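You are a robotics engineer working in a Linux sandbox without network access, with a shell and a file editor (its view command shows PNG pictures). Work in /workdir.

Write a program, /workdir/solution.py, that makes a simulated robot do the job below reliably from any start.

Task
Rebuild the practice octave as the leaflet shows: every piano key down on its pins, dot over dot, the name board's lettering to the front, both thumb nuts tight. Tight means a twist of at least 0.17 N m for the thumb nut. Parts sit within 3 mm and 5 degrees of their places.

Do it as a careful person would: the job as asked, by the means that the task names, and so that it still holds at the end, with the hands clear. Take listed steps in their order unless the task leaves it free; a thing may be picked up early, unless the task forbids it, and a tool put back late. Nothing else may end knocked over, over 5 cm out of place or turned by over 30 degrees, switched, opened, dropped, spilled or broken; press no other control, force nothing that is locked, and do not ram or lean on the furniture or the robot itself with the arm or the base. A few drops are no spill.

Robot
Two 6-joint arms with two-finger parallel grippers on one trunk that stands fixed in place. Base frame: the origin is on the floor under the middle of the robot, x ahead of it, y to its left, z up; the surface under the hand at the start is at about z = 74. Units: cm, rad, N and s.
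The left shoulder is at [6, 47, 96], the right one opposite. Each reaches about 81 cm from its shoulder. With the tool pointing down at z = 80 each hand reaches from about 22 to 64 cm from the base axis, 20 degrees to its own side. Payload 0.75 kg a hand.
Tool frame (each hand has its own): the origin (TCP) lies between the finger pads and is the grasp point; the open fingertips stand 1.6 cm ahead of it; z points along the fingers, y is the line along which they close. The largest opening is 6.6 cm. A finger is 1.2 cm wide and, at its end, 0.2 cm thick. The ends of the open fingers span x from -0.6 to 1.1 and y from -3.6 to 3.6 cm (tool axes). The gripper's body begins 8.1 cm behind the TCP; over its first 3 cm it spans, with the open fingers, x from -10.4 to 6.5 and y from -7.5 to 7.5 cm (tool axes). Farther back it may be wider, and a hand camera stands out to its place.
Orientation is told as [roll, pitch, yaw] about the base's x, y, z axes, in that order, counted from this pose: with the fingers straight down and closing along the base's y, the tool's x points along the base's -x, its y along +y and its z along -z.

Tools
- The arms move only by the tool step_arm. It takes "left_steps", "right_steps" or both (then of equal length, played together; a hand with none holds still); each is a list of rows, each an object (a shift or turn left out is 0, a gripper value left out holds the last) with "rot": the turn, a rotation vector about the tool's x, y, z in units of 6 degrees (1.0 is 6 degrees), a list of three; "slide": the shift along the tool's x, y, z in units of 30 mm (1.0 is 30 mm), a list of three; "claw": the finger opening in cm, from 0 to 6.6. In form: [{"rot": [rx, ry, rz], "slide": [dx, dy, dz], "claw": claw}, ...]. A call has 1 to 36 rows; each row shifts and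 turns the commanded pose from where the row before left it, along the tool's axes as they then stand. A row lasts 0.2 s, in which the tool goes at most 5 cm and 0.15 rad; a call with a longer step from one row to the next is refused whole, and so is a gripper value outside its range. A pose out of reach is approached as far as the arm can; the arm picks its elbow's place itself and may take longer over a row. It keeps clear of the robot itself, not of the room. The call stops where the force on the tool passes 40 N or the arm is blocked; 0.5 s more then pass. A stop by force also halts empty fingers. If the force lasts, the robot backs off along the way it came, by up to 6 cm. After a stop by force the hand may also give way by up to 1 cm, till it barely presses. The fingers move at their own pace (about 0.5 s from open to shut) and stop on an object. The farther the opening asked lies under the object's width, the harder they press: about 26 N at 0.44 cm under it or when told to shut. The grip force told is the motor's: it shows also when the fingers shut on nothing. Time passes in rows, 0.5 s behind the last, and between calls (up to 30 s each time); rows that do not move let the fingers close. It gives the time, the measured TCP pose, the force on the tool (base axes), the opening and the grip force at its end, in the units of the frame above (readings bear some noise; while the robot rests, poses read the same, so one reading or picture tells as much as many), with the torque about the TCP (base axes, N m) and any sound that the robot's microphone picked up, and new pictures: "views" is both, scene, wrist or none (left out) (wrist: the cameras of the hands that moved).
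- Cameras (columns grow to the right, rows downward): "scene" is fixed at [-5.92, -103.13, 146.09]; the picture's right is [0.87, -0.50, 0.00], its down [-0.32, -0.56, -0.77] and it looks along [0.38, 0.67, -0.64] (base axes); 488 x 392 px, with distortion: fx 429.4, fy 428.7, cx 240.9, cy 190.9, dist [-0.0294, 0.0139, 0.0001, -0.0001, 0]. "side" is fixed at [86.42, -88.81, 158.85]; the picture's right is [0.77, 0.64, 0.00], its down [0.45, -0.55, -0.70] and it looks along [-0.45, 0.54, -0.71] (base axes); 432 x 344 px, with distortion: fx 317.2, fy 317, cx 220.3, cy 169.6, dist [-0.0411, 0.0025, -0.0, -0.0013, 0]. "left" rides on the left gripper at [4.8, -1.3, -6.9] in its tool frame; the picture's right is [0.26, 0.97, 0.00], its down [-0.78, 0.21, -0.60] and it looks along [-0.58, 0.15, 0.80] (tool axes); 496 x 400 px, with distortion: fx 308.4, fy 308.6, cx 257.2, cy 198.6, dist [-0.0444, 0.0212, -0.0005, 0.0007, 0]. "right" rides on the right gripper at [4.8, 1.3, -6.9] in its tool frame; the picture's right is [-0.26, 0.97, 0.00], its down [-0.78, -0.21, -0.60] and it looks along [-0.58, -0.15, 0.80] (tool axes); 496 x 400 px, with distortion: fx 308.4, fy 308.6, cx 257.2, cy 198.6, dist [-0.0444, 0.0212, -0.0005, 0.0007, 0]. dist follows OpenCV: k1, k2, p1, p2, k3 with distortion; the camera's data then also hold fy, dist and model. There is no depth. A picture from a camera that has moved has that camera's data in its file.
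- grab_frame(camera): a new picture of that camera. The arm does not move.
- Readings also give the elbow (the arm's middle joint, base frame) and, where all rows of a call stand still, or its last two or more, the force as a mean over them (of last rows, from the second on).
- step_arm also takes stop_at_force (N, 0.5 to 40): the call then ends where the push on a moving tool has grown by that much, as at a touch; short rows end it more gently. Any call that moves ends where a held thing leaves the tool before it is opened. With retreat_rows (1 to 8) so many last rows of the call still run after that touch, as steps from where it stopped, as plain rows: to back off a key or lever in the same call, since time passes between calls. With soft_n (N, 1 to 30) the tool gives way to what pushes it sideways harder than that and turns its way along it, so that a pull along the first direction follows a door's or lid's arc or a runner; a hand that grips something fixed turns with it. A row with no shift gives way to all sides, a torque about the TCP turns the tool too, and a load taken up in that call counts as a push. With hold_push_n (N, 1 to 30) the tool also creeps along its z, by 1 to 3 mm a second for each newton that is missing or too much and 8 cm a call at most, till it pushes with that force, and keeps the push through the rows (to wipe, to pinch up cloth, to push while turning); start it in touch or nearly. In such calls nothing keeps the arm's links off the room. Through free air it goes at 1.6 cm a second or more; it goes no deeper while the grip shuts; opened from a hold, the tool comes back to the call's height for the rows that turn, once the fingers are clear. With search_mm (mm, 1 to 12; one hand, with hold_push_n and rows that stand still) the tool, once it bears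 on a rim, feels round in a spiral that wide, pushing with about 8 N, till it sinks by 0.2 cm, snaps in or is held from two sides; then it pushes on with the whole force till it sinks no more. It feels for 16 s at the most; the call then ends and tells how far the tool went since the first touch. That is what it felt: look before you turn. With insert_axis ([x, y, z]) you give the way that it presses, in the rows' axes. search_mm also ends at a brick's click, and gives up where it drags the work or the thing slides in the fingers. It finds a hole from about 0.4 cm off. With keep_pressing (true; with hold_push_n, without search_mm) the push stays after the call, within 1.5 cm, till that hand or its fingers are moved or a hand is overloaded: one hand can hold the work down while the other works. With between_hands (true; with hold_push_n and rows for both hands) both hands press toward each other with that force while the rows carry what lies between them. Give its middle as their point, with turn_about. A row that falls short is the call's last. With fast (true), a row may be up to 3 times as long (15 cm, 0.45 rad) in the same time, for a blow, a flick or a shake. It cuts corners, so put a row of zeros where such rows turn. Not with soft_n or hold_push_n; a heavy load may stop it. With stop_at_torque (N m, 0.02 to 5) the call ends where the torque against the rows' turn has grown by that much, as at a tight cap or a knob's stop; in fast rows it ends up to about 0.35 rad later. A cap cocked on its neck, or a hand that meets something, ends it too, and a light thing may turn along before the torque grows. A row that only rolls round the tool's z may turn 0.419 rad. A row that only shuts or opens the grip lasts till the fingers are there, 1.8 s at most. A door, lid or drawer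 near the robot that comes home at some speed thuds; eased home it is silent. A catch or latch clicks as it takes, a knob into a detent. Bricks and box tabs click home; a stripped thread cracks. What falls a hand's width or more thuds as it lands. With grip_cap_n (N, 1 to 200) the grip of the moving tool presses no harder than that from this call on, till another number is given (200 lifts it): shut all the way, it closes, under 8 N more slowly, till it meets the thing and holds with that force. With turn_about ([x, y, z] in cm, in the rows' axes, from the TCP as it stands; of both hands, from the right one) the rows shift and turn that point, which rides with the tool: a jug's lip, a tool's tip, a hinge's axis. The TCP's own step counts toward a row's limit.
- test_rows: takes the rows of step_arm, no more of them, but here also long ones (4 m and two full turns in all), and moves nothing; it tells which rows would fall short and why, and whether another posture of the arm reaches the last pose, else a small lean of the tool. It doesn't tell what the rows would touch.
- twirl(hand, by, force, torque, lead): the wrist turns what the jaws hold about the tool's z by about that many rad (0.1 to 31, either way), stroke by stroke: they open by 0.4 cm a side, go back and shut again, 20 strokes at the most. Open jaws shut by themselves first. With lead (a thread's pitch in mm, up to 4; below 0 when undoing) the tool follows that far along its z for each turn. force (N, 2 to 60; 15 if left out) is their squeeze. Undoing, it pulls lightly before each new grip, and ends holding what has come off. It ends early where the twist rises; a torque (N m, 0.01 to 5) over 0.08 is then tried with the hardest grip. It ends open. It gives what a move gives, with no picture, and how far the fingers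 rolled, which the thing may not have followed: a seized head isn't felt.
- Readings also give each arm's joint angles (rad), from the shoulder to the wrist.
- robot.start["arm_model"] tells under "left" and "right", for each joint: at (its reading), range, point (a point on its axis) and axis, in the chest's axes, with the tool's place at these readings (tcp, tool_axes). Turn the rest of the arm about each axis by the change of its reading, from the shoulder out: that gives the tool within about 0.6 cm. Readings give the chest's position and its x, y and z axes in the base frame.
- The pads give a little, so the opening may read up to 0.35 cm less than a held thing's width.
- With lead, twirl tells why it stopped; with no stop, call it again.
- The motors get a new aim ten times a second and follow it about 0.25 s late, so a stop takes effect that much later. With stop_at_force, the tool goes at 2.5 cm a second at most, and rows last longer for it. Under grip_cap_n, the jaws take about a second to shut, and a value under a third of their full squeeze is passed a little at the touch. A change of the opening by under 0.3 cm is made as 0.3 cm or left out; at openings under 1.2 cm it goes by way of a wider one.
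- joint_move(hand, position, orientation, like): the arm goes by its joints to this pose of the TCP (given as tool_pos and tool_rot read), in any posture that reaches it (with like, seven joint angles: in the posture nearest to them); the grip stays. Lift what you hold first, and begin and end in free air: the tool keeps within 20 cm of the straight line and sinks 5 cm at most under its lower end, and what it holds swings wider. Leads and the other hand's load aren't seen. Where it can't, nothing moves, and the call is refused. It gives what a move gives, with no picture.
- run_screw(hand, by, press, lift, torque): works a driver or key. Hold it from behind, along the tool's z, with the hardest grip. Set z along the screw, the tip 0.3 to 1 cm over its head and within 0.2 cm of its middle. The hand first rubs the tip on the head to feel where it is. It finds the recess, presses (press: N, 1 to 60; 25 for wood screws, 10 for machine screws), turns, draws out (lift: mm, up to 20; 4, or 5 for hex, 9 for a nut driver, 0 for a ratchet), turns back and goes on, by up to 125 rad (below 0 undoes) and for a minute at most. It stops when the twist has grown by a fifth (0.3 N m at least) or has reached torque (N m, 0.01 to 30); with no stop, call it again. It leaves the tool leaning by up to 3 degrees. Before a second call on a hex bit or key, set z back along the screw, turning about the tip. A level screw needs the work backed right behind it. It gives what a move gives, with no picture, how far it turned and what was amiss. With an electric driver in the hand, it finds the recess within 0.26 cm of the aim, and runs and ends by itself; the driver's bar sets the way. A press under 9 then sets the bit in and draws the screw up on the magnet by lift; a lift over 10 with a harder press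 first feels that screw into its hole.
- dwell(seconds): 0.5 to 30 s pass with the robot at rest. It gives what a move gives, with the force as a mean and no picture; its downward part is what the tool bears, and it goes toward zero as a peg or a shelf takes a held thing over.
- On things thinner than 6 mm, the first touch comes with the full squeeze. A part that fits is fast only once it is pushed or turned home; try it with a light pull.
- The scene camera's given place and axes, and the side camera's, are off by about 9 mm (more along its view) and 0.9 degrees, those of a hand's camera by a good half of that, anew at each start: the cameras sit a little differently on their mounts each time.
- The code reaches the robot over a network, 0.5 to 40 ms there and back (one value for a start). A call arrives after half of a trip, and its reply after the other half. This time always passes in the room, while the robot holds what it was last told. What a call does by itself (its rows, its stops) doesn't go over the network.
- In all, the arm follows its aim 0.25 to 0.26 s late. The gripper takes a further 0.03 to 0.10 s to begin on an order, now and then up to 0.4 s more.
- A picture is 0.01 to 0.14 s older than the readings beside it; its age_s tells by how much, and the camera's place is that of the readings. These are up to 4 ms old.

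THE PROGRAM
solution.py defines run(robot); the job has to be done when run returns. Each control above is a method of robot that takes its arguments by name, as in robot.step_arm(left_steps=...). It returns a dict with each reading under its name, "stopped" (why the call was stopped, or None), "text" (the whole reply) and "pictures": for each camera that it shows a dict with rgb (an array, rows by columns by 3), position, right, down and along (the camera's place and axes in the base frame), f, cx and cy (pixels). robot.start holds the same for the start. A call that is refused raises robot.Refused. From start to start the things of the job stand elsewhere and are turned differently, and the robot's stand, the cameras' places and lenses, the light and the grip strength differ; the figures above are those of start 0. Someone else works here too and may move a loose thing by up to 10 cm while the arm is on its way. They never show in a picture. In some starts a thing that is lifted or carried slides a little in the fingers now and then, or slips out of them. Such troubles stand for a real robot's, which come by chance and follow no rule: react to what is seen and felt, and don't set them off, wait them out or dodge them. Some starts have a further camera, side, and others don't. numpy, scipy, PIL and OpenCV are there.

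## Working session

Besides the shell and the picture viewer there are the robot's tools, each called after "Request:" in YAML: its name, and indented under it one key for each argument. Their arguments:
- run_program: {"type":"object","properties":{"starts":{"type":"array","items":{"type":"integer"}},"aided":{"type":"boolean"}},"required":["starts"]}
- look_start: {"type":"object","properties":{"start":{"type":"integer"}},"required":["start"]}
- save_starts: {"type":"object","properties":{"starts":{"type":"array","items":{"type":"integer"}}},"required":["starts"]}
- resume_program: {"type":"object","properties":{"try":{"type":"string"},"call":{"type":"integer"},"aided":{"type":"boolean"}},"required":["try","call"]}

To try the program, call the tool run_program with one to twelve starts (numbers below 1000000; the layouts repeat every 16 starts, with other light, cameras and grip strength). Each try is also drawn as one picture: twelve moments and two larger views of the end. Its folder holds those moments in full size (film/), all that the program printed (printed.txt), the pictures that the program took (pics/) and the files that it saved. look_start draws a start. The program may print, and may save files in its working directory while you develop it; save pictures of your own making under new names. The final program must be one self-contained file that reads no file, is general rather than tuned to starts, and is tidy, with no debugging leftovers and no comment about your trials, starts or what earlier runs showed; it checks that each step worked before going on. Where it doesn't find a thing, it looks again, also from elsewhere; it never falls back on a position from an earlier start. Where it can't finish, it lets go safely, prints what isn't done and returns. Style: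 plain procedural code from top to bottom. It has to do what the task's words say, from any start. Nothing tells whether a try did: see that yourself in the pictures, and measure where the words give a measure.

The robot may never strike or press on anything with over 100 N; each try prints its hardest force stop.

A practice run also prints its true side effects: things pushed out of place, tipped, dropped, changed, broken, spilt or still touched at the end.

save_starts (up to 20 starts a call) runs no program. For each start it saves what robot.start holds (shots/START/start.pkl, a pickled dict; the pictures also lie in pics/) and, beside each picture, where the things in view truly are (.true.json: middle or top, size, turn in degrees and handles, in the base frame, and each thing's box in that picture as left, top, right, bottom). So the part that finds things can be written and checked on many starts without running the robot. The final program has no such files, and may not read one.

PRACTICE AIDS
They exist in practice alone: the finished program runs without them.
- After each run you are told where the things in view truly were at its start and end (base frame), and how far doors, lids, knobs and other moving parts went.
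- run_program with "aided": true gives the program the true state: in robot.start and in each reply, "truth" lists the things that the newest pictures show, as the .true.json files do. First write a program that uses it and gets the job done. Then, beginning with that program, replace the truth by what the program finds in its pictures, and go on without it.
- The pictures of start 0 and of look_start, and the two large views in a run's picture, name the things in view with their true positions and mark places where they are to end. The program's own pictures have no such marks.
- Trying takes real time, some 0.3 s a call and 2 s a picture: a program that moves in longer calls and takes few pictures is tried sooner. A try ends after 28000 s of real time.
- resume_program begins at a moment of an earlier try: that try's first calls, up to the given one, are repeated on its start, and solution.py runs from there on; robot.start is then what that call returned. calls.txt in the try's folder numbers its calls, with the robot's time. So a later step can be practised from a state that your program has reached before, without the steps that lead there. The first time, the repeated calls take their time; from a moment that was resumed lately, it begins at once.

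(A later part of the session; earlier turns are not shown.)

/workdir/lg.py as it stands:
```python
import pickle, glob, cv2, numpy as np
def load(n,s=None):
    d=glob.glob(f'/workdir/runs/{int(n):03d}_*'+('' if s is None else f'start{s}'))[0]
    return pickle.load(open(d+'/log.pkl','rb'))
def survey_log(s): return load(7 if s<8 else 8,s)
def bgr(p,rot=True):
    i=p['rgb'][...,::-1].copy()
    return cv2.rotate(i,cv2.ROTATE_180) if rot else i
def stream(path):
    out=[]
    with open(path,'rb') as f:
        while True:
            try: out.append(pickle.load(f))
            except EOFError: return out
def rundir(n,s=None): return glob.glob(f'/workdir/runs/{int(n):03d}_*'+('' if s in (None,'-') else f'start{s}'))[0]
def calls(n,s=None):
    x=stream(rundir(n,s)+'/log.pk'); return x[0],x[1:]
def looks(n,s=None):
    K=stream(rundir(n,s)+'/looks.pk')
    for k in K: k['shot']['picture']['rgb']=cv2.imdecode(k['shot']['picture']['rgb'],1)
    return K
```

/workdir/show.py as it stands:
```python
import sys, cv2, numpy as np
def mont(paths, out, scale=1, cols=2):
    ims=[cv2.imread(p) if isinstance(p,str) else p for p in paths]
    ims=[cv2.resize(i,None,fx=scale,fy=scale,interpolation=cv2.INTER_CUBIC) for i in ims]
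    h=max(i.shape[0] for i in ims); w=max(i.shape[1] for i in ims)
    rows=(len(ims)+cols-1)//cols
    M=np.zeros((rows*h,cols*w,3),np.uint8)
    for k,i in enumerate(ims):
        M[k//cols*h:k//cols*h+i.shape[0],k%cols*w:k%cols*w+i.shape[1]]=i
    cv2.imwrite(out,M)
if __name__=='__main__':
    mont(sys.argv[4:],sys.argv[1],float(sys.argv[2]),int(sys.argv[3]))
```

```bash
cd /workdir && cat src/k_fit.py
```

```text
# ---------------------------------------------------------------- fitting the parts

LENGTHWISE = np.array([0.5, 0.03, 0.1, 0.004, 0.02, 0.006])
ON_PINS = np.array([0.1, 0.1, 0.5, 0.02, 0.04, 0.01])
ON_STUD = np.array([0.03, 0.03, 0.4, 0.01, 0.01, 1e-3])
PROBES = ((0, 0), (0, 0), (0.1, 0), (-0.1, 0), (0, 0.12), (0, -0.12), (0.2, 0), (-0.2, 0))
THREAD_PITCH, THREAD_START = 0.1, 0.63
STROKE, TIGHT = 2.3, 0.32  # rad each way; N m as read, the wrist's friction included


def sidestep(bench, part):
    """A shift that keeps the part off its neighbours till it is down by its pins."""
    y = part.place[1, 3]
    shifts = {"cheek": (-0.8, 0.05 * y, 0), "strip": (-0.8, 0, 0), "white": (0, -0.04 * y, 0), "wide": (0, -0.04 * y, 0)}
    return bench.frame.pose[:3, :3] @ shifts.get(part.kind, (0, 0, 0))


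def call_helper(bench, arm, part):
    """Brings the free hand's camera to where it sees an end of the long part that the arm holds over its place."""
    helper = other_arm(bench, arm)
    point = apply(bench.frame.pose, part.place[:3, 3] + (0, helper.sign * 8, part.entry))
    a = viewpoint(bench, helper, point, -helper.sign * 0.5, distance=20, slant=0.7)
    if a is None:
        return None
    travel(bench, helper, a, claw=6.6)
    return helper


def measure(bench, arm, helper=None):
    """Measures the held part against the frame, and makes sure that neither has shifted much."""
    part, hold = arm.held, arm.hold
    check_frame(bench, inspect(bench, arm)[bench.frame])
    if helper:
        others = [part.grip @ pose(X * along) for along in (1, -1, 2, -2) if gap(bench.frame.pose @ part.place, part.pose)[2] > part.entry - 0.5]
        best_grip(bench, snap(bench, helper), part, LENGTHWISE, ([part.grip], others), 0.25)
    slip = untwist(part.grip @ hold.tool)
    if norm(slip[3:]) > 0.2 or norm(slip[:3]) > 2 or (hold.tool[2, 3] - inverse(part.grip)[2, 3]) < 0.3 - hold.depth:
        note("slip", slip)
        raise Setback(f"the {part.name} has slid in the hand")


def lower(bench, arm, seat):
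    """Lowers the held part toward the pose seat while it bears on nothing; a key's head swings clear of its neighbour's."""
    part = arm.held
    pin = pose(apply(seat, (BALANCE_X - part.place[0, 3], part.tail, 0)))
    swung = pin @ flat_pose(0, 0, 0, part.swing) @ inverse(pin) @ seat
    for height in (*[part.entry - 1] * (part.entry - 1 > part.drop), part.drop, part.drop - 0.2):
        if bearing(bench, arm) < TOUCH and gap(seat, part.pose)[2] > part.drop + part.leeway / 2:
            move(bench, arm, shifted(swung, Z * height) @ inverse(part.grip), pace=0.12, free=False)
            note("down", gap(seat, part.pose), bench.reply[arm.side + "_contact_force"])
    if part.swing:
        move(bench, arm, shifted(seat, Z * gap(seat, part.pose)[2]) @ inverse(part.grip), free=False)
        note("swung", gap(seat, part.pose), bench.reply[arm.side + "_contact_force"])


def work_in(bench, arm, seat):
    """Lowers the name board on a zigzag: one end finds its slot while the other rests on its post, and then that one."""
    part = arm.held
    for top, bottom, along in ((part.entry, 2.1, -0.4), (2.1, 0.9, 0.3), (0.9, 0.5, 0.3), (0.9, 0.5, -0.3)):
        if gap(seat, part.pose)[2] > 1.0:
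            zigzag = [seat @ pose((along, 0.3 * (-1) ** n, height)) for n, height in enumerate(np.arange(top, bottom, -0.12))]
            stations = [a @ inverse(part.grip) for a in (*zigzag, seat @ pose((along / 2, 0, bottom)))]
            move(bench, arm, *stations, pace=0.05, free=False)
            note("zigzag", gap(seat, part.pose), bench.reply[arm.side + "_contact_force"])
    if gap(seat, part.pose)[2] < 1.1:
        move(bench, arm, seat @ inverse(part.grip), pace=0.1, free=False)


def fit(bench, arm, place):
    """Threads the part that the arm holds onto its pins or into its slots."""
    def over(height, aside=0):
        return shifted(bench.frame.pose @ place, Z * height + aside) @ inverse(part.grip)

    part = arm.held
    aside = sidestep(bench, part)
    travel(bench, arm, drawn_in(arm, over(part.clear + 0.4, aside)))
    helper = call_helper(bench, arm, part) if part.kind in BARS else None
    measure(bench, arm, helper)
    if part.clear > part.entry + 1:
        arrive(bench, arm, drawn_in(arm, over(part.clear, aside)), 0.25)
        arrive(bench, arm, drawn_in(arm, over(part.entry + 0.1, aside), 0.1), 0.25, pace=0.5)
        measure(bench, arm)
    for probe in PROBES:
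        aside = np.r_[probe, 0]
        arrive(bench, arm, over(part.entry, aside), 0.12, pace=0.5)
        measure(bench, arm, helper)
        if max(np.abs(gap(over(part.entry, aside) @ part.grip, part.pose)) * [1, 1, 0.4, 12, 12, 12]) > 0.1:
            arrive(bench, arm, over(part.entry, aside), 0.1)
        note("hover", gap(bench.frame.pose @ place, part.pose), bearing(bench, arm))
        (work_in if part.kind == "name" else lower)(bench, arm, over(0, aside) @ part.grip)
        measure(bench, arm, helper)
        error = gap(bench.frame.pose @ place, part.pose)
        note("threaded", error, bench.reply[arm.side + "_contact_force"])
        if error[2] < part.drop + part.leeway and norm(error[:2]) < 0.4 and norm(error[3:5]) < 0.04:
            return
        move(bench, arm, shifted(arm.pose, Z * (part.entry - error[2] + part.form.high[0] * norm(error[3:5]))), pace=0.3)
        measure(bench, arm, helper)
    raise Setback(f"the {part.name} does not go in")


def withdraw(bench, arm):
    move(bench, arm, drawn_in(arm, shifted(arm.pose, Z * 6)), pace=0.5)


def nut_grip(bench, arm, nut, height, angle):
    """The tool's pose on a nut that stands so far above its seat, with the wrist's last joint at this angle."""
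    a = shifted(bench.frame.pose @ nut.place, Z * height) @ holds(nut)[0].tool
    return a @ twist(np.r_[0, 0, 0, Z * (angle - joints_for(arm, a)[0, 5])])


def stroke(bench, arm, nut, height):
    """Turns the nut in the hand as far as the wrist goes and lets it go; tells whether it came tight."""
    lead = THREAD_PITCH * STROKE / np.pi
    ended = move(bench, arm, nut_grip(bench, arm, nut, height - lead, STROKE), pace=1.25, free=False, stop_at_torque=0.12)
    note("turned", arm.joints[5], bench.reply[arm.side + "_contact_force"], bench.reply[arm.side + "_moment"])
    twists = []
    while not ended and height < 0.22 and len(twists) < 14 and arm.joints[5] < 2.85 and sum(np.array(twists) >= TIGHT) < 2:
        play(bench, arm, rows_to(arm, [arm.aim @ twist(np.r_[0, 0, 0, Z * 0.04])]) + [{}])
        twists.append(bench.reply[arm.side + "_moment"][2])
    if twists: note("tight", twists, arm.opening)
    let_go(bench, arm, 1.4)
    return sum(value > TIGHT - 0.04 for value in twists) > 1


def nut_height(bench, arm, nut, height):
    """With the open fingers round the nut, looks how far it stands above its seat."""
    for angle in (-STROKE, 0, STROKE):
        arrive(bench, arm, nut_grip(bench, arm, nut, height, angle), 0.4, pace=1.25)
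        nut.pose = shifted(bench.frame.pose @ nut.place, Z * height)
        matches = look(bench, arm, {nut: ON_STUD})
        error = gap(bench.frame.pose @ nut.place, nut.pose)
        note("nut", error, matches[nut].overall, matches[nut].share, matches[nut].count, matches[bench.frame].overall, bench.shot.slack)
        check_frame(bench, matches[bench.frame])
        if matches[nut].overall > 0.24 and norm(error[:2]) < 0.25:
            return error[2]
    lose(nut)
    raise Setback("the thumb nut is not on its stud")


def tighten(bench, nut):
    """Runs a nut that is on its stud down stroke by stroke, and turns it tight."""
    arm, height = max(bench.arms, key=lambda arm: spare_reach(arm, nut_grip(bench, arm, nut, 0, 0))[0]), 0.5
    if norm(arm.pose[:3, 3] - nut.pose[:3, 3]) > 3:
        make_way(bench, arm)
        travel(bench, arm, drawn_in(arm, nut_grip(bench, arm, nut, 4, -STROKE)), claw=nut.width + 1.4)
        check_frame(bench, look(bench, arm, {})[bench.frame])
    for number in range(18):
        height = nut_height(bench, arm, nut, height)
        arrive(bench, arm, nut_grip(bench, arm, nut, height, -STROKE), 0.1, pace=1.25)
        set_fingers(bench, arm, 0)
        arm.held, arm.hold, nut.holder, nut.grip = nut, holds(nut)[0], arm, inverse(arm.pose) @ nut.pose
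        if number > 3 and height > THREAD_START + 0.1:
            nut.base = None
            raise Setback("the thumb nut does not take its thread")
        if stroke(bench, arm, nut, height - 0.1 * (height > THREAD_START - 0.05)):
            return withdraw(bench, arm)
    raise Setback("the thumb nut does not get tight")


def ends_off(bench, part):
    """How far the part's two ends lie off their places."""
    ends = np.outer((part.form.low[0], part.form.high[0]), X)
    return apply(inverse(bench.frame.pose @ part.place) @ part.pose, ends) - ends


def standing(bench, part):
    """Looks at a part's place from aslant; gives how far the part stands above it, or None where it is not there."""
    frame = bench.frame
    point = apply(frame.pose, part.place[:3, 3] + Z * 1.5 - X * 7 * (part.kind in KEYS))
    arm = min(bench.arms, key=lambda arm: norm(point - arm.shoulder) + 0.4 * norm(point - arm.pose[:3, 3]))
    for yaw, slant in ((0.0, 0.7), (-0.5, 0.5), (0.5, 0.3)):
        part.pose, part.base = frame.pose @ part.place, frame
        shots = view(bench, arm, point, yaw, distance=19, slant=slant)
        if not shots:
            continue
        check_frame(bench, refine(shots, bench.things, {frame: lying(frame.pose, 0.3, 0.02)}, MEDIUM)[frame])
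        match = refine(shots, bench.things, {part: ON_PINS}, MEDIUM)[part]
        ends = ends_off(bench, part)
        note("checked", match.overall, match.share, match.count, gap(frame.pose @ part.place, part.pose), ends[:, 2], untwist(frame.pose), shots[0].slack)
        if match.overall > 0.24 and np.abs(ends[:, 1]).max() < 0.4:
            if part.kind == "name" and lettered_side(shots, bench.things, part) == -1:
                part.pose, part.base = part.pose @ flat_pose(0, 0, 0, np.pi), None
                raise Setback("the name board's lettering faces the back")
            return ends[:, 2].max()
    return None


def secure(bench, part):
    """Makes sure that a part that was put on the frame is all the way down, and a nut tight."""
    if part.kind == "nut":
        tighten(bench, part)
    height = standing(bench, part)
    if height is None:
        lose(part)
        raise Setback(f"the {part.name} is not in its place")
    if height > 0.28:
        part.base, part.askew = part.base if part.kind == "nut" else None, True
        raise Setback(f"the {part.name} is not all the way down")
    part.pose, part.done = bench.frame.pose @ part.place, True


def bring(bench, part):
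    """Takes a loose part one stage on: within reach, upright, to a relay or into its place."""
    if any(other.base and other.pose[2, 3] > part.pose[2, 3] + 1 for other in near(bench, part, 0)):
        raise Setback(f"the {part.name} lies under fitted parts")
    plan = make_plan(bench, part)
    if plan is None:
        return draw_near(bench, part)
    note("==", part.name, plan.arm.side, plan.cost, plan.hold.pitch, plan.hold.roll, plan.relay is not None)
    try:
        take(bench, plan.arm, part, plan.hold)
    except Setback:
        plan.hold.cost += 0.4  # so that another hold is tried next
        raise
    if plan.hold.side:
        return set_upright(bench, part)
    if plan.relay is not None:
        return set_down(bench, plan.arm, plan)
    fit(bench, plan.arm, plan.place)
    part.base = bench.frame
    if part.kind == "nut":
        stroke(bench, plan.arm, part, part.drop - 0.1)
    else:
        let_go(bench, plan.arm, 0.4)
        withdraw(bench, plan.arm)


# ---------------------------------------------------------------- the job

def advance(bench, part):
    """Does what is next to be done with a part; tells whether it is finished."""
    part.sought = False
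    seek_all(bench)
    if part.pose is None:
        raise Setback(f"the {part.name} is not in sight")
    if part.base is None:
        bring(bench, part)
    if part.base:
        secure(bench, part)
    return part.done


def bring_frame_near(bench):
    """Shifts the frame a little if some of its places lie badly for the hands; tells whether it stands well."""
    shift = frame_shift(bench)
    if shift.any():
        clear_way(bench, shift)
        shift_frame(bench, shift)
    return not shift.any()


def free_hands(bench):
    """Lifts the hands off the work, finds the frame again if it is in doubt and lays down what is held."""
    for arm in bench.arms:
        if arm.held and arm.held.base:
            let_go(bench, arm, 1.4)
        if arm.pose[2, 3] < 88:
            withdraw(bench, arm)
    if bench.doubt is not None:
        seek_frame(bench)
    for arm in bench.arms:
        if arm.held:
            set_down(bench, arm)
    bench.upset = False


def persist(bench, tries, step, *arguments):
    """Repeats a step till it tells that it is finished, and frees the hands after each setback."""
    for _ in range(tries):
        checkpoint(bench)
        try:
            if bench.upset:
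                free_hands(bench)
            if step(bench, *arguments):
                return True
        except Setback as setback:
            note("SETBACK", setback)
            print(f"Setback: {setback}.")
            bench.upset = True
    return False


def review(bench):
    """Looks the whole octave over with both hands; what does not look right counts as not done."""
    frame, shots = bench.frame, []
    for arm, (x, yaw) in itertools.product(bench.arms, ((3, 0.0), (15, -0.7))):
        shots += view(bench, arm, apply(frame.pose, (x, 5 * arm.sign, 4)), yaw * arm.sign, distance=22, slant=0.6)
    check_frame(bench, refine(shots, bench.things, {frame: lying(frame.pose, 0.3, 0.02)}, MEDIUM)[frame])
    for part in bench.parts:
        match = refine(shots, bench.things, {part: ON_PINS}, MEDIUM[1:], slack=None)[part]
        note("review", part.name, match.overall, match.count, ends_off(bench, part).ravel())
        part.done = not absent(match) and ends_off(bench, part)[:, 1:].max() < 0.3
        part.pose = frame.pose @ part.place
    return True


def assemble(bench):
    """Fits the parts that are not done, in the leaflet's order; stops at the first that will not go."""
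    return all(part.done or persist(bench, 8, advance, part) for part in bench.parts)


def park(bench):
    for arm in bench.arms:
        make_way(bench, arm)
    return True


def put_down(bench):
    """Lowers what a hand still holds till it rests on whatever is under it, and lets it go."""
    for arm in bench.arms:
        if arm.held:
            drop = apply(arm.held.pose, part_points(arm.held))[:, 2].min() - TABLE
            move(bench, arm, shifted(arm.pose, -Z * drop), pace=0.15, free=False, stop_at_force=10)
            let_go(bench, arm, 1.2)
            withdraw(bench, arm)
    return True


def run(robot):
    bench = set_up(robot)
    if persist(bench, 3, survey):
        persist(bench, 2, complete_survey)
        persist(bench, 3, bring_frame_near)
        if assemble(bench) and persist(bench, 2, review):
            assemble(bench)
    if not persist(bench, 3, park):
        bench.upset = False
        persist(bench, 1, put_down)
    left = [part.name for part in bench.parts if not part.done]
    print(f"Not done: {', '.join(left)}." if left else "The octave is rebuilt and both thumb nuts are tight.")
```

```bash
cd /workdir && cat nutcrop.py st.py lk.py nt.sh calls.py tr.py shim.py ed.py; ls runs | tail -20; free -m
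```

```text
from lk import *
import lg
def crops(run,start,ns,half=55,size=440):
    KS={k['n']:k for k in lg.looks(run,start) if k['n'] in ns}; ims=[]
    for n in ns:
        shot,things=rebuild(KS[n]); cam=camera_pose(shot)
        nuts=[t for t in things if t.kind=='nut' and t.pose is not None]
        nut=min(nuts,key=lambda t:norm(t.pose[:3,3]-cam[:3,3]))
        p=apply(inverse(cam)@nut.pose,(0,0,.7)); c,r=map(int,to_pixels(shot.picture,p[:2]/p[2]))
        im=cv2.copyMakeBorder(bgr(shot.picture,False),300,300,300,300,0)[r+300-half:r+300+half,c+300-half:c+300+half]
        im=cv2.resize(cv2.rotate(im,cv2.ROTATE_180),(size,size),interpolation=cv2.INTER_CUBIC); cv2.putText(im,str(n),(5,25),0,.8,(0,255,255),2); ims.append(im)
    return ims
if __name__=='__main__':
    mont(crops(22,74,[745,747,763,765,788,790,805,813]),'/workdir/tmp/a.png',1,4)
# bench from a checkpoint: load_state(run,start,n)
from dev import *
import dev, lg
def load_state(run,start,n):
    state=pickle.load(open(f'{lg.rundir(run,start)}/state_{n}.pkl','rb')); s,L=lg.calls(run,start)
    bench=Record(robot=None,arms=[Record(**a,held=None) for a in state['arms']],parts=make_parts(),frame=make_part("frame","fixed",frame_solids()),platform=make_platform(),backdrop=state['backdrop'].astype(float),worktop=state.get('worktop',np.ones(state['backdrop'].shape,np.uint8)),doubt=None,least_match=.15,upset=False,home=state['home'])
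    bench.things=[bench.frame,bench.platform,*bench.parts]
    for t,d in zip(bench.things,state['things']):
        d.pop('place'); t.base=bench.frame if d.pop('fitted') else None; vars(t).update(d)
    for a,k in zip(bench.arms,state['held']):
        if k is not None: a.held=bench.things[k]; a.held.holder=a
    read_arms(bench,[e for e in L if e['n']==n][0]['r']); return bench
def load_shots(bench,run,start,lo,hi):
    out=[]
    for k in lg.looks(run,start):
        if lo<=k['n']<=hi:
            s=Record(**k['shot']); s.arm=[a for a in bench.arms if a.side==k['shot']['arm']['side']][0]; s.fingers=finger_mask(s.opening); s.slack=np.zeros(6); out.append(s)
    return out
def show_shots(bench,shots,scale=.9,cols=4,extra=()):
    ims=[]
    for s in shots:
        im=shot_overlay(s,bench.things+list(extra),2); cv2.putText(im,str(getattr(s,'n','')),(5,35),0,1.2,(0,255,255),2); ims.append(im)
    mont(ims,'/workdir/tmp/a.png',scale/2,cols)
# lk.py RUN START "indices" scale cols [plain] : overlays of the logged looks -> tmp/a.png
from dev import *
from lg import looks
def rebuild(lk,before=False):
    shot=Record(**lk['shot']); shot.arm=Record(**lk['shot']['arm']); shot.fingers=finger_mask(shot.opening)
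    if not hasattr(shot,'other'): shot.other=(6.6,pose((0,0,500)))
    things=[make_part('frame','fixed',frame_solids()),make_platform(),*make_parts()]
    for t,d,b in zip(things,lk['things'],lk['before']):
        t.pose,t.grip,t.base=d['pose'],d['grip'],things[0] if d['fitted'] else None
        if before: t.pose,t.grip=b
        t.holder=shot.arm if d['held']==shot.arm.side else (Record() if d['held'] else None)
    return shot,things
if __name__=='__main__':
    K=looks(sys.argv[1],sys.argv[2]); ims=[]
    ns=[k['n'] for k in K]
    for n in eval(sys.argv[3]):
        k=K[ns.index(n)] if n in ns else K[int(np.argmin(np.abs(np.array(ns)-n)))]
        shot,things=rebuild(k); sc=float(sys.argv[4])
        im=cv2.resize(bgr(shot.picture),None,fx=2,fy=2,interpolation=cv2.INTER_CUBIC) if len(sys.argv)>6 else shot_overlay(shot,things,2)
        cv2.putText(im,str(k['n']),(5,35),0,1.2,(0,255,255),2); ims.append(im)
    mont(ims,'/workdir/tmp/a.png',sc/2,int(sys.argv[5]))
# nt.sh RUN START from to [grep pattern]
awk -v a=$3 -v b=$4 '{n=substr($1,2)+0; if (n>=a && n<=b) print}' runs/$(printf %03d $1)_start$2/notes.txt | grep -v "! stops so far[^(]*$" | grep -E "${5:-.}" | sed 's/array(//g; s/  */ /g; s/\[ /[/g; s/ \]/]/g; s/ t=[0-9]*//' | cut -c1-${W:-170}
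import sys; from lg import *
np.set_printoptions(precision=3,suppress=True,linewidth=200)
s,L=calls(sys.argv[1],sys.argv[2])
for e in L:
    n=e['n']
    if not int(sys.argv[3])<=n<=int(sys.argv[4]): continue
    r=e['r']; side=[k for k in ('left','right') if k+'_steps' in e['args'] or e['args'].get('hand')==k][0]
    rows=e['args'].get(side+'_steps',[]); sl=sum((np.array(x.get('slide',[0,0,0]))*3 for x in rows),np.zeros(3))
    extra=[l for l in r['text'].split('\n') if not l.startswith(('left_','right_','chest','time_s','left joints','right joints'))]
    print(n,e['name'][:5],side[0],len(rows),sl.round(2),r[side+'_tool_pos'],r[side+'_tool_rot'],'F',r[side+'_contact_force'],'M',r[side+'_moment'],r[side+'_grip_width'],*( [r[side+'_joint angles']] if len(sys.argv)>5 else []),*extra)
# tr.py RUN START from to name : true places of one named thing where they jump
import sys
from lg import *
s,L=calls(sys.argv[1],sys.argv[2]); last=None
for e in L:
    found=[o for o in e['r'].get('truth') or [] if sys.argv[5] in o['name']]
    if found and int(sys.argv[3])<=e['n']<=int(sys.argv[4]):
        now=np.array([[*o['centre'],o['yaw'],o['tilt']] for o in found])
        new=now if last is None else [p for p in now if np.abs((last-p)*[1,1,1,.3,.3]).max(1).min()>0.5]
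        for p in new: print(e['n'],p)
        last=now


import pickle as _pickle, traceback as _tb, time as _time, os as _os, sys as _sys
_sys.path.insert(0, '/workdir')
from rec import Record
np.set_printoptions(precision=3, suppress=True, linewidth=200)
_notes = open('notes.txt', 'w'); _L = None
def note(*a):
    print(f'[{_L.n} t={_L.t:.0f}]', *[round(float(x), 2) if isinstance(x, (float, np.floating)) else x for x in a], file=_notes, flush=True)
class _Log:
    def __init__(s, robot):
        s.r = robot; s.start = robot.start; s.Refused = robot.Refused; s.log = []; s.tag = ''; s.bench = None; s.n = 0; s.t = 0; s.looks = []; s.out = open('log.pk', 'wb')
        _pickle.dump(robot.start, s.out)
    def __getattr__(s, name):
        f = getattr(s.r, name)
        def g(**k):
            t = _time.time(); r = f(**k); s.t = r.get('time_s', s.t); s.n += 1
            _pickle.dump(dict(n=s.n, name=name, args=k, r={**r, 'pictures': {}}, tag=s.tag, real=(t, _time.time())), s.out); s.out.flush()
            extra = [l for l in r['text'].split('\n') if not l.startswith(('left_', 'right_', 'chest', 'time_s', 'left joints', 'right joints', 'truth', 'stops so far'))]
            if extra: note('   !', *extra)
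            return r
        return g
def _thing(t): return dict(pose=t.pose, grip=getattr(t, 'grip', None), held=t.holder.side if t.holder else None, fitted=t.base is not None, place=t.place)
def _keep(bench, shot, before, spreads):
    d = dict(vars(shot)); d['arm'] = {k: v for k, v in vars(shot.arm).items() if k != 'held'}; d.pop('fingers')
    p = dict(d['picture']); p['rgb'] = cv2.imencode('.jpg', p['rgb'], [cv2.IMWRITE_JPEG_QUALITY, 97, cv2.IMWRITE_JPEG_SAMPLING_FACTOR, cv2.IMWRITE_JPEG_SAMPLING_FACTOR_444])[1]; d['picture'] = p
    with open('looks.pk', 'ab') as f:
        _pickle.dump(dict(n=shot.n, shot=d, before=before, spreads={bench.things.index(t): v for t, v in spreads.items() if t in bench.things},
                          things=[_thing(t) for t in bench.things], truth=bench.reply.get('truth')), f)
_refine, _snap, _pending = refine, snap, []
def _flush(bench):
    for shot, before in _pending: _keep(bench, shot, before, {})
    _pending.clear()
def snap(bench, arm):
    shot = _snap(bench, arm); shot.n = _L.n
    _pending.append((shot, [(t.pose, getattr(t, 'grip', None)) for t in bench.things]))
    return shot
_play = play
def play(bench, *a, **k):
    _flush(bench); _L.bench = bench
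    return _play(bench, *a, **k)
def checkpoint(bench):
    state = dict(n=_L.n, things=[dict(fitted=t.base is not None, **{k: v for k, v in vars(t).items() if k not in ('form', 'holder', 'base', 'holds', 'solids') and k not in KINDS['nut']}) for t in bench.things],
                 arms=[{k: v for k, v in vars(a).items() if k not in ('held',)} for a in bench.arms], held=[bench.things.index(a.held) if a.held else None for a in bench.arms],
                 backdrop=bench.backdrop.astype(np.float16), worktop=getattr(bench, 'worktop', None), home=getattr(bench, 'home', None), upset=bench.upset)
    _pickle.dump(state, open(f'state_{_L.n}.pkl', 'wb')); note('checkpoint')
if RESUME:
    def set_up(robot):
        state = _pickle.load(open(RESUME, 'rb')); _L.n = state['n']
        bench = Record(robot=robot, arms=[Record(**a, held=None) for a in state['arms']], parts=make_parts(), frame=make_part("frame", "fixed", frame_solids()),
                       platform=make_platform(), backdrop=state['backdrop'].astype(float), worktop=state.get('worktop', np.ones(state['backdrop'].shape, np.uint8)), doubt=None, least_match=0.15, upset=state.get('upset', False))
        bench.things = [bench.frame, bench.platform, *bench.parts]
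        for t, d in zip(bench.things, state['things']):
            d.pop('place'); t.base = bench.frame if d.pop('fitted') else None
            vars(t).update(d); t.done = d.get('done', t.base is not None)
        bench.home = state.get('home', bench.frame.pose)
        for a, n in zip(bench.arms, state['held']):
            if n is not None: a.held = bench.things[n]; a.held.holder = a
        read_arms(bench, robot.start)
        return bench
    survey = complete_survey = lambda bench: True
    _near = bring_frame_near
    bring_frame_near = lambda bench: any(p.base for p in bench.parts) or _near(bench)
_run = run
def run(robot):
    global _L
    _L = _Log(robot)
    try: _run(_L)
    except Exception: _tb.print_exc(); note(_tb.format_exc())
    if _pending: _flush(_L.bench)
    note('cpu', _time.process_time())
def sub(path, old, new, count=1):
    s=open(path).read(); assert old in s, (path, old); open(path,'w').write(s.replace(old,new,count))
def between(path, a, b, new):
    s=open(path).read(); i=s.index(a); j=s.index(b,i) if b else len(s); open(path,'w').write(s[:i]+new+s[j:])
021_start50
021_start53
021_start56
021_start59
022_start72
022_start73
022_start74
022_start75
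022_start76
022_start77
022_start78
022_start79
900_start1
900_start101
900_start102
900_start2
900_start3
900_start4
900_start5
900_start6
               total        used        free      shared  buff/cache   available
Mem:            3984         354        3489          13         374        3630
Swap:              0           0           0
```

```bash
cd /workdir && W=200 ./nt.sh 022 77 895 945
```

```text
awk: fatal: cannot open file `runs/018_start77/notes.txt' for reading: No such file or directory
```

```bash
cd /workdir && W=200 ./nt.sh 22 77 895 945; python calls.py 22 77 912 930
```

```text
[895] inspect 0.68 0.7 100.0 0.0 0.0 [-0.006 0.003 0.017 -0. 0. -0.] [0. 0. 0. 0. 0. 0.]
[898] set down [0.042 0.009 0.167 0.003 -0.001 -0.001] -0.6
[900] checkpoint
[900] == thumb nut left 0.78 0 0 False
[904] sight thumb nut left 0.52 0.47 93.0 [-0.001 0.092 0. 0. 0. 0.] [0.007 -0.1 0.119 0.001 0. -0.]
[907] sight thumb nut left 0.55 0.5 116.0 [0.029 -0.04 0. 0. 0. 0.002] [-0.003 -0.113 0.163 0.001 0. 0.]
[909] gripped 2.24 [-0.048 -0.044 0.009 0.001 0. 0.002]
[911] inspect 0.51 0.46 109.0 0.0 0.0 [0.049 -0.027 0.02 0. -0. 0.] [0. 0. 0. 0. 0. 0.]
[914] inspect 0.47 0.41 108.0 0.56 442.0 [0.06 0.002 -0.195 -0. 0. 0.] [-0.163 0.162 0.027 0.003 -0.002 0.002]
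[917] inspect 0.48 0.44 108.0 0.54 388.0 [0.007 -0.002 0.008 -0. -0. -0.] [-0.248 0.206 0.024 -0.003 -0.006 0.003]
[920] hover [0.06 0.043 1.507 0. -0.002 -0.003] -3.4
[921] down [-0.004 0.001 0.606 -0.001 -0. 0.003] [-1.6, 0.9, -0.4]
[922] inspect 0.55 0.52 108.0 0.55 353.0 [-0.016 -0.009 0.032 0. -0. -0.] [-0.243 0.174 0.04 -0.004 -0.005 0.003]
[922] threaded [-0.015 -0.021 0.619 -0.002 -0.001 0.002] [4.4, -2.9, -1.0]
[923] turned 2.38 [2.9, -3.5, 1.9] [-0.03, 0.05, -0.02]
[926] nut [-0.002 -0.001 0.352 0. -0.001 0.] 0.1 0.08 126.0 0.38 [-0.174 -0.288 -0.238 -0.003 -0.006 0.009]
[928] nut [-0.002 0.006 0.599 -0.002 0. 0.] 0.18 0.17 131.0 0.47 [-0.067 0.159 0.107 -0.005 -0.006 0.006]
[930] nut [-0.015 0.009 0.339 -0.003 -0.003 -0.] 0.2 0.18 132.0 0.39 [0.331 -0.069 -0.087 0.002 -0.001 0.011]
[930] SETBACK the thumb nut is not on its stud
[930] checkpoint
[941] sought thumb nut True 0.05 [48.366 -5.059 79.245 -1.327 1.347 -1.132]
912 step_ l 36 [12.89 10.15  3.16] [48.91, 7.17, 87.09] [-0.031, 0.012, -0.199] F [-15.8, 14.5, -2.3] M [-0.09, -0.18, 0.01] 2.24 stops so far: 1, the hardest at 40 N
913 step_ l 5 [-0.98  0.18  0.42] [49.9, 7.17, 86.63] [-0.044, -0.002, -0.084] F [-15.1, 13.0, -1.4] M [-0.2, -0.09, 0.0] 2.24 stops so far: 1, the hardest at 40 N
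914 step_ l 1 [0. 0. 0.] [49.91, 7.17, 86.67] [-0.044, -0.002, -0.084] F [-14.7, 13.5, -2.9] M [-0.2, -0.14, 0.01] 2.24 stops so far: 1, the hardest at 40 N
915 step_ l 5 [0.32 0.23 1.91] [49.55, 7.4, 83.71] [-0.024, 0.014, -0.071] F [-16.1, 14.1, -9.2] M [-0.25, -0.34, 0.02] 2.24 stops so far: 1, the hardest at 40 N
916 step_ l 4 [-0.04 -0.06 -0.73] [49.73, 7.27, 84.73] [-0.037, 0.009, -0.082] F [-9.5, 9.6, -1.7] M [-0.17, -0.11, -0.01] 2.24 stops so far: 1, the hardest at 40 N
917 step_ l 1 [0. 0. 0.] [49.73, 7.26, 84.8] [-0.035, 0.01, -0.082] F [-11.1, 10.6, -1.8] M [-0.17, -0.17, 0.02] 2.24 stops so far: 1, the hardest at 40 N
918 step_ l 4 [0.16 0.11 0.1 ] [49.45, 7.45, 84.13] [-0.028, 0.023, -0.073] F [-8.8, 8.5, -2.9] M [-0.11, -0.2, 0.0] 2.24 stops so far: 1, the hardest at 40 N
919 step_ l 4 [-0.02 -0.03 -0.25] [49.43, 7.48, 84.01] [-0.028, 0.023, -0.077] F [-5.2, 4.7, -3.8] M [-0.12, -0.19, -0.01] 2.24 stops so far: 1, the hardest at 40 N
920 step_ l 4 [-0.04 -0.05 -0.37] [49.57, 7.44, 84.62] [-0.032, 0.012, -0.077] F [-7.5, 7.6, -3.4] M [-0.21, -0.14, 0.01] 2.24 stops so far: 1, the hardest at 40 N
921 step_ l 6 [0.03 0.03 0.87] [49.51, 7.4, 83.72] [-0.033, 0.014, -0.071] F [-1.6, 0.9, -0.4] M [0.18, 0.12, 0.02] 2.24 stops so far: 1, the hardest at 40 N
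922 step_ l 1 [0. 0. 0.] [49.53, 7.38, 83.73] [-0.035, 0.014, -0.072] F [4.4, -2.9, -1.0] M [0.17, 0.14, -0.02] 2.24 stops so far: 1, the hardest at 40 N
923 step_ l 25 [0.11 0.27 0.31] [49.69, 7.08, 84.11] [0.042, -0.009, -3.103] F [2.9, -3.5, 1.9] M [-0.03, 0.05, -0.02] 2.24 stops so far: 1, the hardest at 40 N
924 step_ l 1 [0. 0. 0.] [49.73, 7.13, 84.11] [0.04, -0.007, -3.105] F [-0.8, -0.1, 0.3] M [-0.09, -0.04, 0.02] 3.64 stops so far: 1, the hardest at 40 N
925 step_ l 36 [ 0.16  0.16 -0.12] [49.69, 7.27, 83.93] [0.009, 0.037, 1.497] F [9.7, -10.6, 0.3] M [0.18, 0.16, 0.01] 3.64 stops so far: 1, the hardest at 40 N
926 step_ l 1 [0. 0. 0.] [49.62, 7.35, 83.5] [0.014, 0.037, 1.496] F [13.0, -11.2, 0.8] M [0.2, 0.16, 0.01] 3.64 stops so far: 1, the hardest at 40 N
927 step_ l 20 [0.09 0.09 0.26] [49.54, 7.61, 83.16] [-0.033, -0.009, -0.794] F [-7.6, 6.5, -3.5] M [-0.2, -0.14, 0.05] 3.64 stops so far: 1, the hardest at 40 N
928 step_ l 1 [0. 0. 0.] [49.59, 7.52, 83.36] [-0.035, -0.012, -0.794] F [1.3, -1.1, -1.7] M [0.04, -0.06, 0.01] 3.64 stops so far: 1, the hardest at 40 N
929 step_ l 20 [ 0.23  0.36 -0.22] [49.87, 7.33, 83.52] [0.031, -0.018, -3.101] F [11.0, -9.9, 0.0] M [0.19, 0.13, 0.03] 3.64 stops so far: 1, the hardest at 40 N
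930 step_ l 1 [0. 0. 0.] [49.85, 7.34, 83.29] [0.031, -0.019, -3.101] F [12.9, -12.1, 0.2] M [0.19, 0.14, -0.01] 3.64 stops so far: 1, the hardest at 40 N
```

```bash
cd /workdir && python lk.py 22 77 "[905,913,916,919,922,926]" 0.9 3
```

```text
(no output)
```

View /workdir/tmp/a.png

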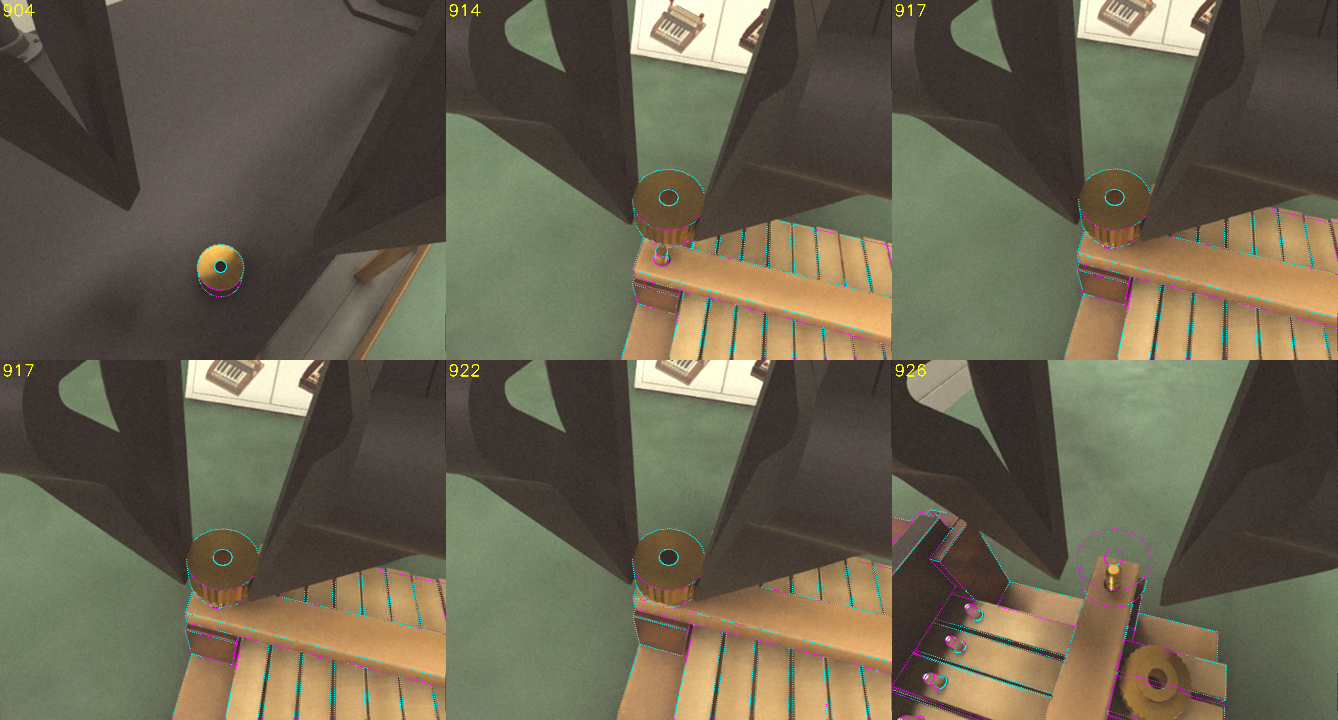

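```bash
cd /workdir && python - <<'E'
from lg import *
import numpy as np
np.set_printoptions(precision=3,suppress=True,linewidth=200)
s,L=calls(22,77)
for e in L:
    if 912<=e['n']<=930:
        r=e['r']; print(e['n'],len(e['args'].get('left_steps',[])),r['time_s'],r['left_tool_pos'],r['left_joint angles'])
E
./nt.sh 22 77 0 1000 "frame shift|dragged|frame sought"; for s in 72 73 74 75 78; do echo == $s; W=120 ./nt.sh 22 $s 0 2000 "frame shift|== thumb|threaded.*" | grep -A1 -E "thumb nut.*False|frame shift" | grep -v "^--"; done
```

```text
912 36 1698.8 [48.91, 7.17, 87.09] [0.737, 0.998, 0.0, 0.579, 0.035, 1.559, 0.536]
913 5 1700.5 [49.9, 7.17, 86.63] [0.726, 1.025, 0.0, 0.545, 0.035, 1.546, 0.641]
914 1 1701.2 [49.91, 7.17, 86.67] [0.726, 1.026, 0.0, 0.538, 0.035, 1.552, 0.641]
915 5 1702.9 [49.55, 7.4, 83.71] [0.728, 1.038, 0.0, 0.613, 0.03, 1.489, 0.654]
916 4 1704.2 [49.73, 7.27, 84.73] [0.726, 1.037, 0.0, 0.583, 0.035, 1.508, 0.642]
917 1 1704.9 [49.73, 7.26, 84.8] [0.726, 1.037, 0.0, 0.579, 0.035, 1.513, 0.642]
918 4 1706.4 [49.45, 7.45, 84.13] [0.726, 1.037, 0.0, 0.6, 0.037, 1.504, 0.649]
919 4 1707.8 [49.43, 7.48, 84.01] [0.726, 1.037, 0.0, 0.609, 0.037, 1.499, 0.646]
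920 4 1709.1 [49.57, 7.44, 84.62] [0.726, 1.025, 0.0, 0.611, 0.033, 1.497, 0.646]
921 6 1710.8 [49.51, 7.4, 83.72] [0.726, 1.028, 0.0, 0.632, 0.035, 1.473, 0.651]
922 1 1711.5 [49.53, 7.38, 83.73] [0.726, 1.028, 0.0, 0.632, 0.037, 1.471, 0.651]
923 25 1717.3 [49.69, 7.08, 84.11] [0.728, 1.033, 0.0, 0.609, 0.037, 1.477, -2.379]
924 1 1718.2 [49.73, 7.13, 84.11] [0.728, 1.033, 0.0, 0.609, 0.035, 1.477, -2.381]
925 36 1726.0 [49.69, 7.27, 83.93] [0.726, 1.035, 0.0, 0.613, 0.035, 1.478, 2.218]
926 1 1726.7 [49.62, 7.35, 83.5] [0.724, 1.035, 0.0, 0.628, 0.038, 1.466, 2.217]
927 20 1731.6 [49.54, 7.61, 83.16] [0.724, 1.028, 0.0, 0.653, 0.035, 1.457, -0.073]
928 1 1732.3 [49.59, 7.52, 83.36] [0.724, 1.028, 0.0, 0.646, 0.035, 1.459, -0.073]
929 20 1737.2 [49.87, 7.33, 83.52] [0.723, 1.056, 0.0, 0.586, 0.035, 1.491, -2.382]
930 1 1737.9 [49.85, 7.34, 83.29] [0.723, 1.054, 0.0, 0.593, 0.037, 1.484, -2.382]
[53] frame shift [-3. 2. 0.] right 0
[60] dragged [-1.303 1.025 0.] [-1.697 0.975 -0.01 -0.006 -0.013 -0.009] [13.4, 5.1, 2.5]
[69] frame sought [np.float64(0.6868631045915462), np.float64(0.6868672804000352)] [-0.042 0.011 -0. 0. -0. -0.005]
[69] frame shift [-1.248 1.028 0.] right 0
[76] dragged [-0.485 0.528 -0.] [-0.905 0.843 0.016 -0.015 -0.005 -0.003] [0.4, -7.2, -0.7]
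[85] frame sought [np.float64(0.6893941892160408), np.float64(0.6894486171978458)] [0.047 -0.071 -0. -0. -0. 0.001]
== 72
[38] frame shift [-1.5 -2. 0.] right 0
[73] threaded [0.139 -0.019 1.182 -0.005 0.005 0.006] [0.7, -0.1, -1.8]
[756] == thumb nut right 0.0 0 0 False
[770] threaded [0.024 0.022 0.578 -0. -0.002 -0.] [8.1, 7.6, 1.5]
[846] == thumb nut right 0.0 0 0 False
[860] threaded [0.049 0.005 0.608 -0. -0. 0.002] [-2.5, -0.3, -2.5]
[1277] == thumb nut right 0.0 0 0 False
== 73
[38] frame shift [-2.5 -1. 0.] right 0
[73] threaded [0.047 0.033 1.181 -0.001 0.002 -0.002] [-1.6, -2.8, -2.2]
[586] == thumb nut right 0.0 0 0 False
[600] threaded [-0.046 0.003 0.569 -0.002 -0.001 -0.001] [10.2, 11.6, 5.6]
[681] == thumb nut right 0.0 0 0 False
[696] threaded [-0.047 -0.024 0.586 -0.001 -0.001 -0.002] [-0.3, -0.6, 3.3]
== 74
[38] frame shift [-1.5 -2. 0.] right 0
[74] threaded [-0.066 0.006 1.085 0.001 -0. -0.002] [2.6, 2.7, -1.9]
[649] == thumb nut right 0.0 0 0 False
[663] threaded [-0.05 0.035 0.546 -0.004 -0.002 -0.001] [10.1, 10.6, 5.5]
[743] == thumb nut right 0.0 0 0 False
[761] == thumb nut right 0.0 0 0 False
[786] == thumb nut right 0.0 0 0 False
[801] threaded [-0.07 0.008 0.408 -0.002 0.004 0.] [-1.5, -1.0, -1.2]
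== 75
[583] == thumb nut right 0.0 0 0 False
[599] threaded [0.072 0.063 0.558 -0.005 -0.002 -0.001] [10.1, 9.1, 7.1]
[662] == thumb nut right 0.0 0 0 False
[676] threaded [0.054 -0.023 0.522 -0.001 0. 0.001] [3.6, 2.1, -1.1]
== 78
[38] frame shift [-2.5 -1. 0.] right 0
[73] threaded [-0.076 0.01 1.058 0. 0.007 0.] [4.9, 6.9, -1.4]
[662] == thumb nut right 0.0 0 0 False
[677] threaded [0.008 0.027 0.481 -0. 0.001 0.003] [2.8, 3.5, -0.7]
[764] == thumb nut right 0.0 0 0 False
[778] threaded [-0.054 0.013 0.593 -0.001 0.001 0.001] [-2.6, -1.3, -1.3]
```

```bash
cd /workdir && python nutcrop.py && cat dev.py lg.py | head -80
```

```text
import sys,os,pickle,glob,time
import __main__
for f in sorted(glob.glob('/workdir/src/*.py')): exec(compile(open(f).read(),f,'exec'))
from show import mont
from lg import load,bgr,survey_log
np.set_printoptions(precision=3,suppress=True,linewidth=170)
def campose(p): 
    return pose(p['position'],Rotation.from_matrix(np.array([p['right'],p['down'],p['along']]).T).as_matrix())
def overlay(pic,bodies,sought=None,scale=2,rot=True,masks=(),spacing=2.5,crop=None,up=np.array([0,0,-1.])):
    im=cv2.resize(bgr(pic,False),None,fx=scale,fy=scale,interpolation=cv2.INTER_CUBIC)
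    s=find_edges(pic,bodies,range(len(bodies)) if sought is None else sought,3,up,spacing,masks)
    if len(s.flat):
        r,w=assign(s,np.zeros(len(s.flat)),1.0)
        c,rr=to_pixels(pic,s.flat)
        for a,b,ww in zip(c,rr,w): cv2.circle(im,(int((a+.5)*scale*16-8),int((b+.5)*scale*16-8)),10,(255,255,0) if ww>0.4 else (255,0,255),-1,cv2.LINE_AA,4)
    if crop: im=im[crop[1]*scale:crop[3]*scale,crop[0]*scale:crop[2]*scale]
    return cv2.rotate(im,cv2.ROTATE_180) if rot else im
Record.__module__='dev'

def shot_overlay(shot,things,scale=2,**k):
    shown,bodies=bodies_in(shot,things)
    if not shown: return cv2.resize(bgr(shot.picture),None,fx=scale,fy=scale)
    return overlay(shot.picture,bodies,scale=scale,masks=masks_in(shot),up=camera_pose(shot)[2,:3],**k)
def note(*a): print(*a)
import pickle, glob, cv2, numpy as np
def load(n,s=None):
    d=glob.glob(f'/workdir/runs/{int(n):03d}_*'+('' if s is None else f'start{s}'))[0]
    return pickle.load(open(d+'/log.pkl','rb'))
def survey_log(s): return load(7 if s<8 else 8,s)
def bgr(p,rot=True):
    i=p['rgb'][...,::-1].copy()
    return cv2.rotate(i,cv2.ROTATE_180) if rot else i
def stream(path):
    out=[]
    with open(path,'rb') as f:
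        while True:
            try: out.append(pickle.load(f))
            except EOFError: return out
def rundir(n,s=None): return glob.glob(f'/workdir/runs/{int(n):03d}_*'+('' if s in (None,'-') else f'start{s}'))[0]
def calls(n,s=None):
    x=stream(rundir(n,s)+'/log.pk'); return x[0],x[1:]
def looks(n,s=None):
    K=stream(rundir(n,s)+'/looks.pk')
    for k in K: k['shot']['picture']['rgb']=cv2.imdecode(k['shot']['picture']['rgb'],1)
    return K
```

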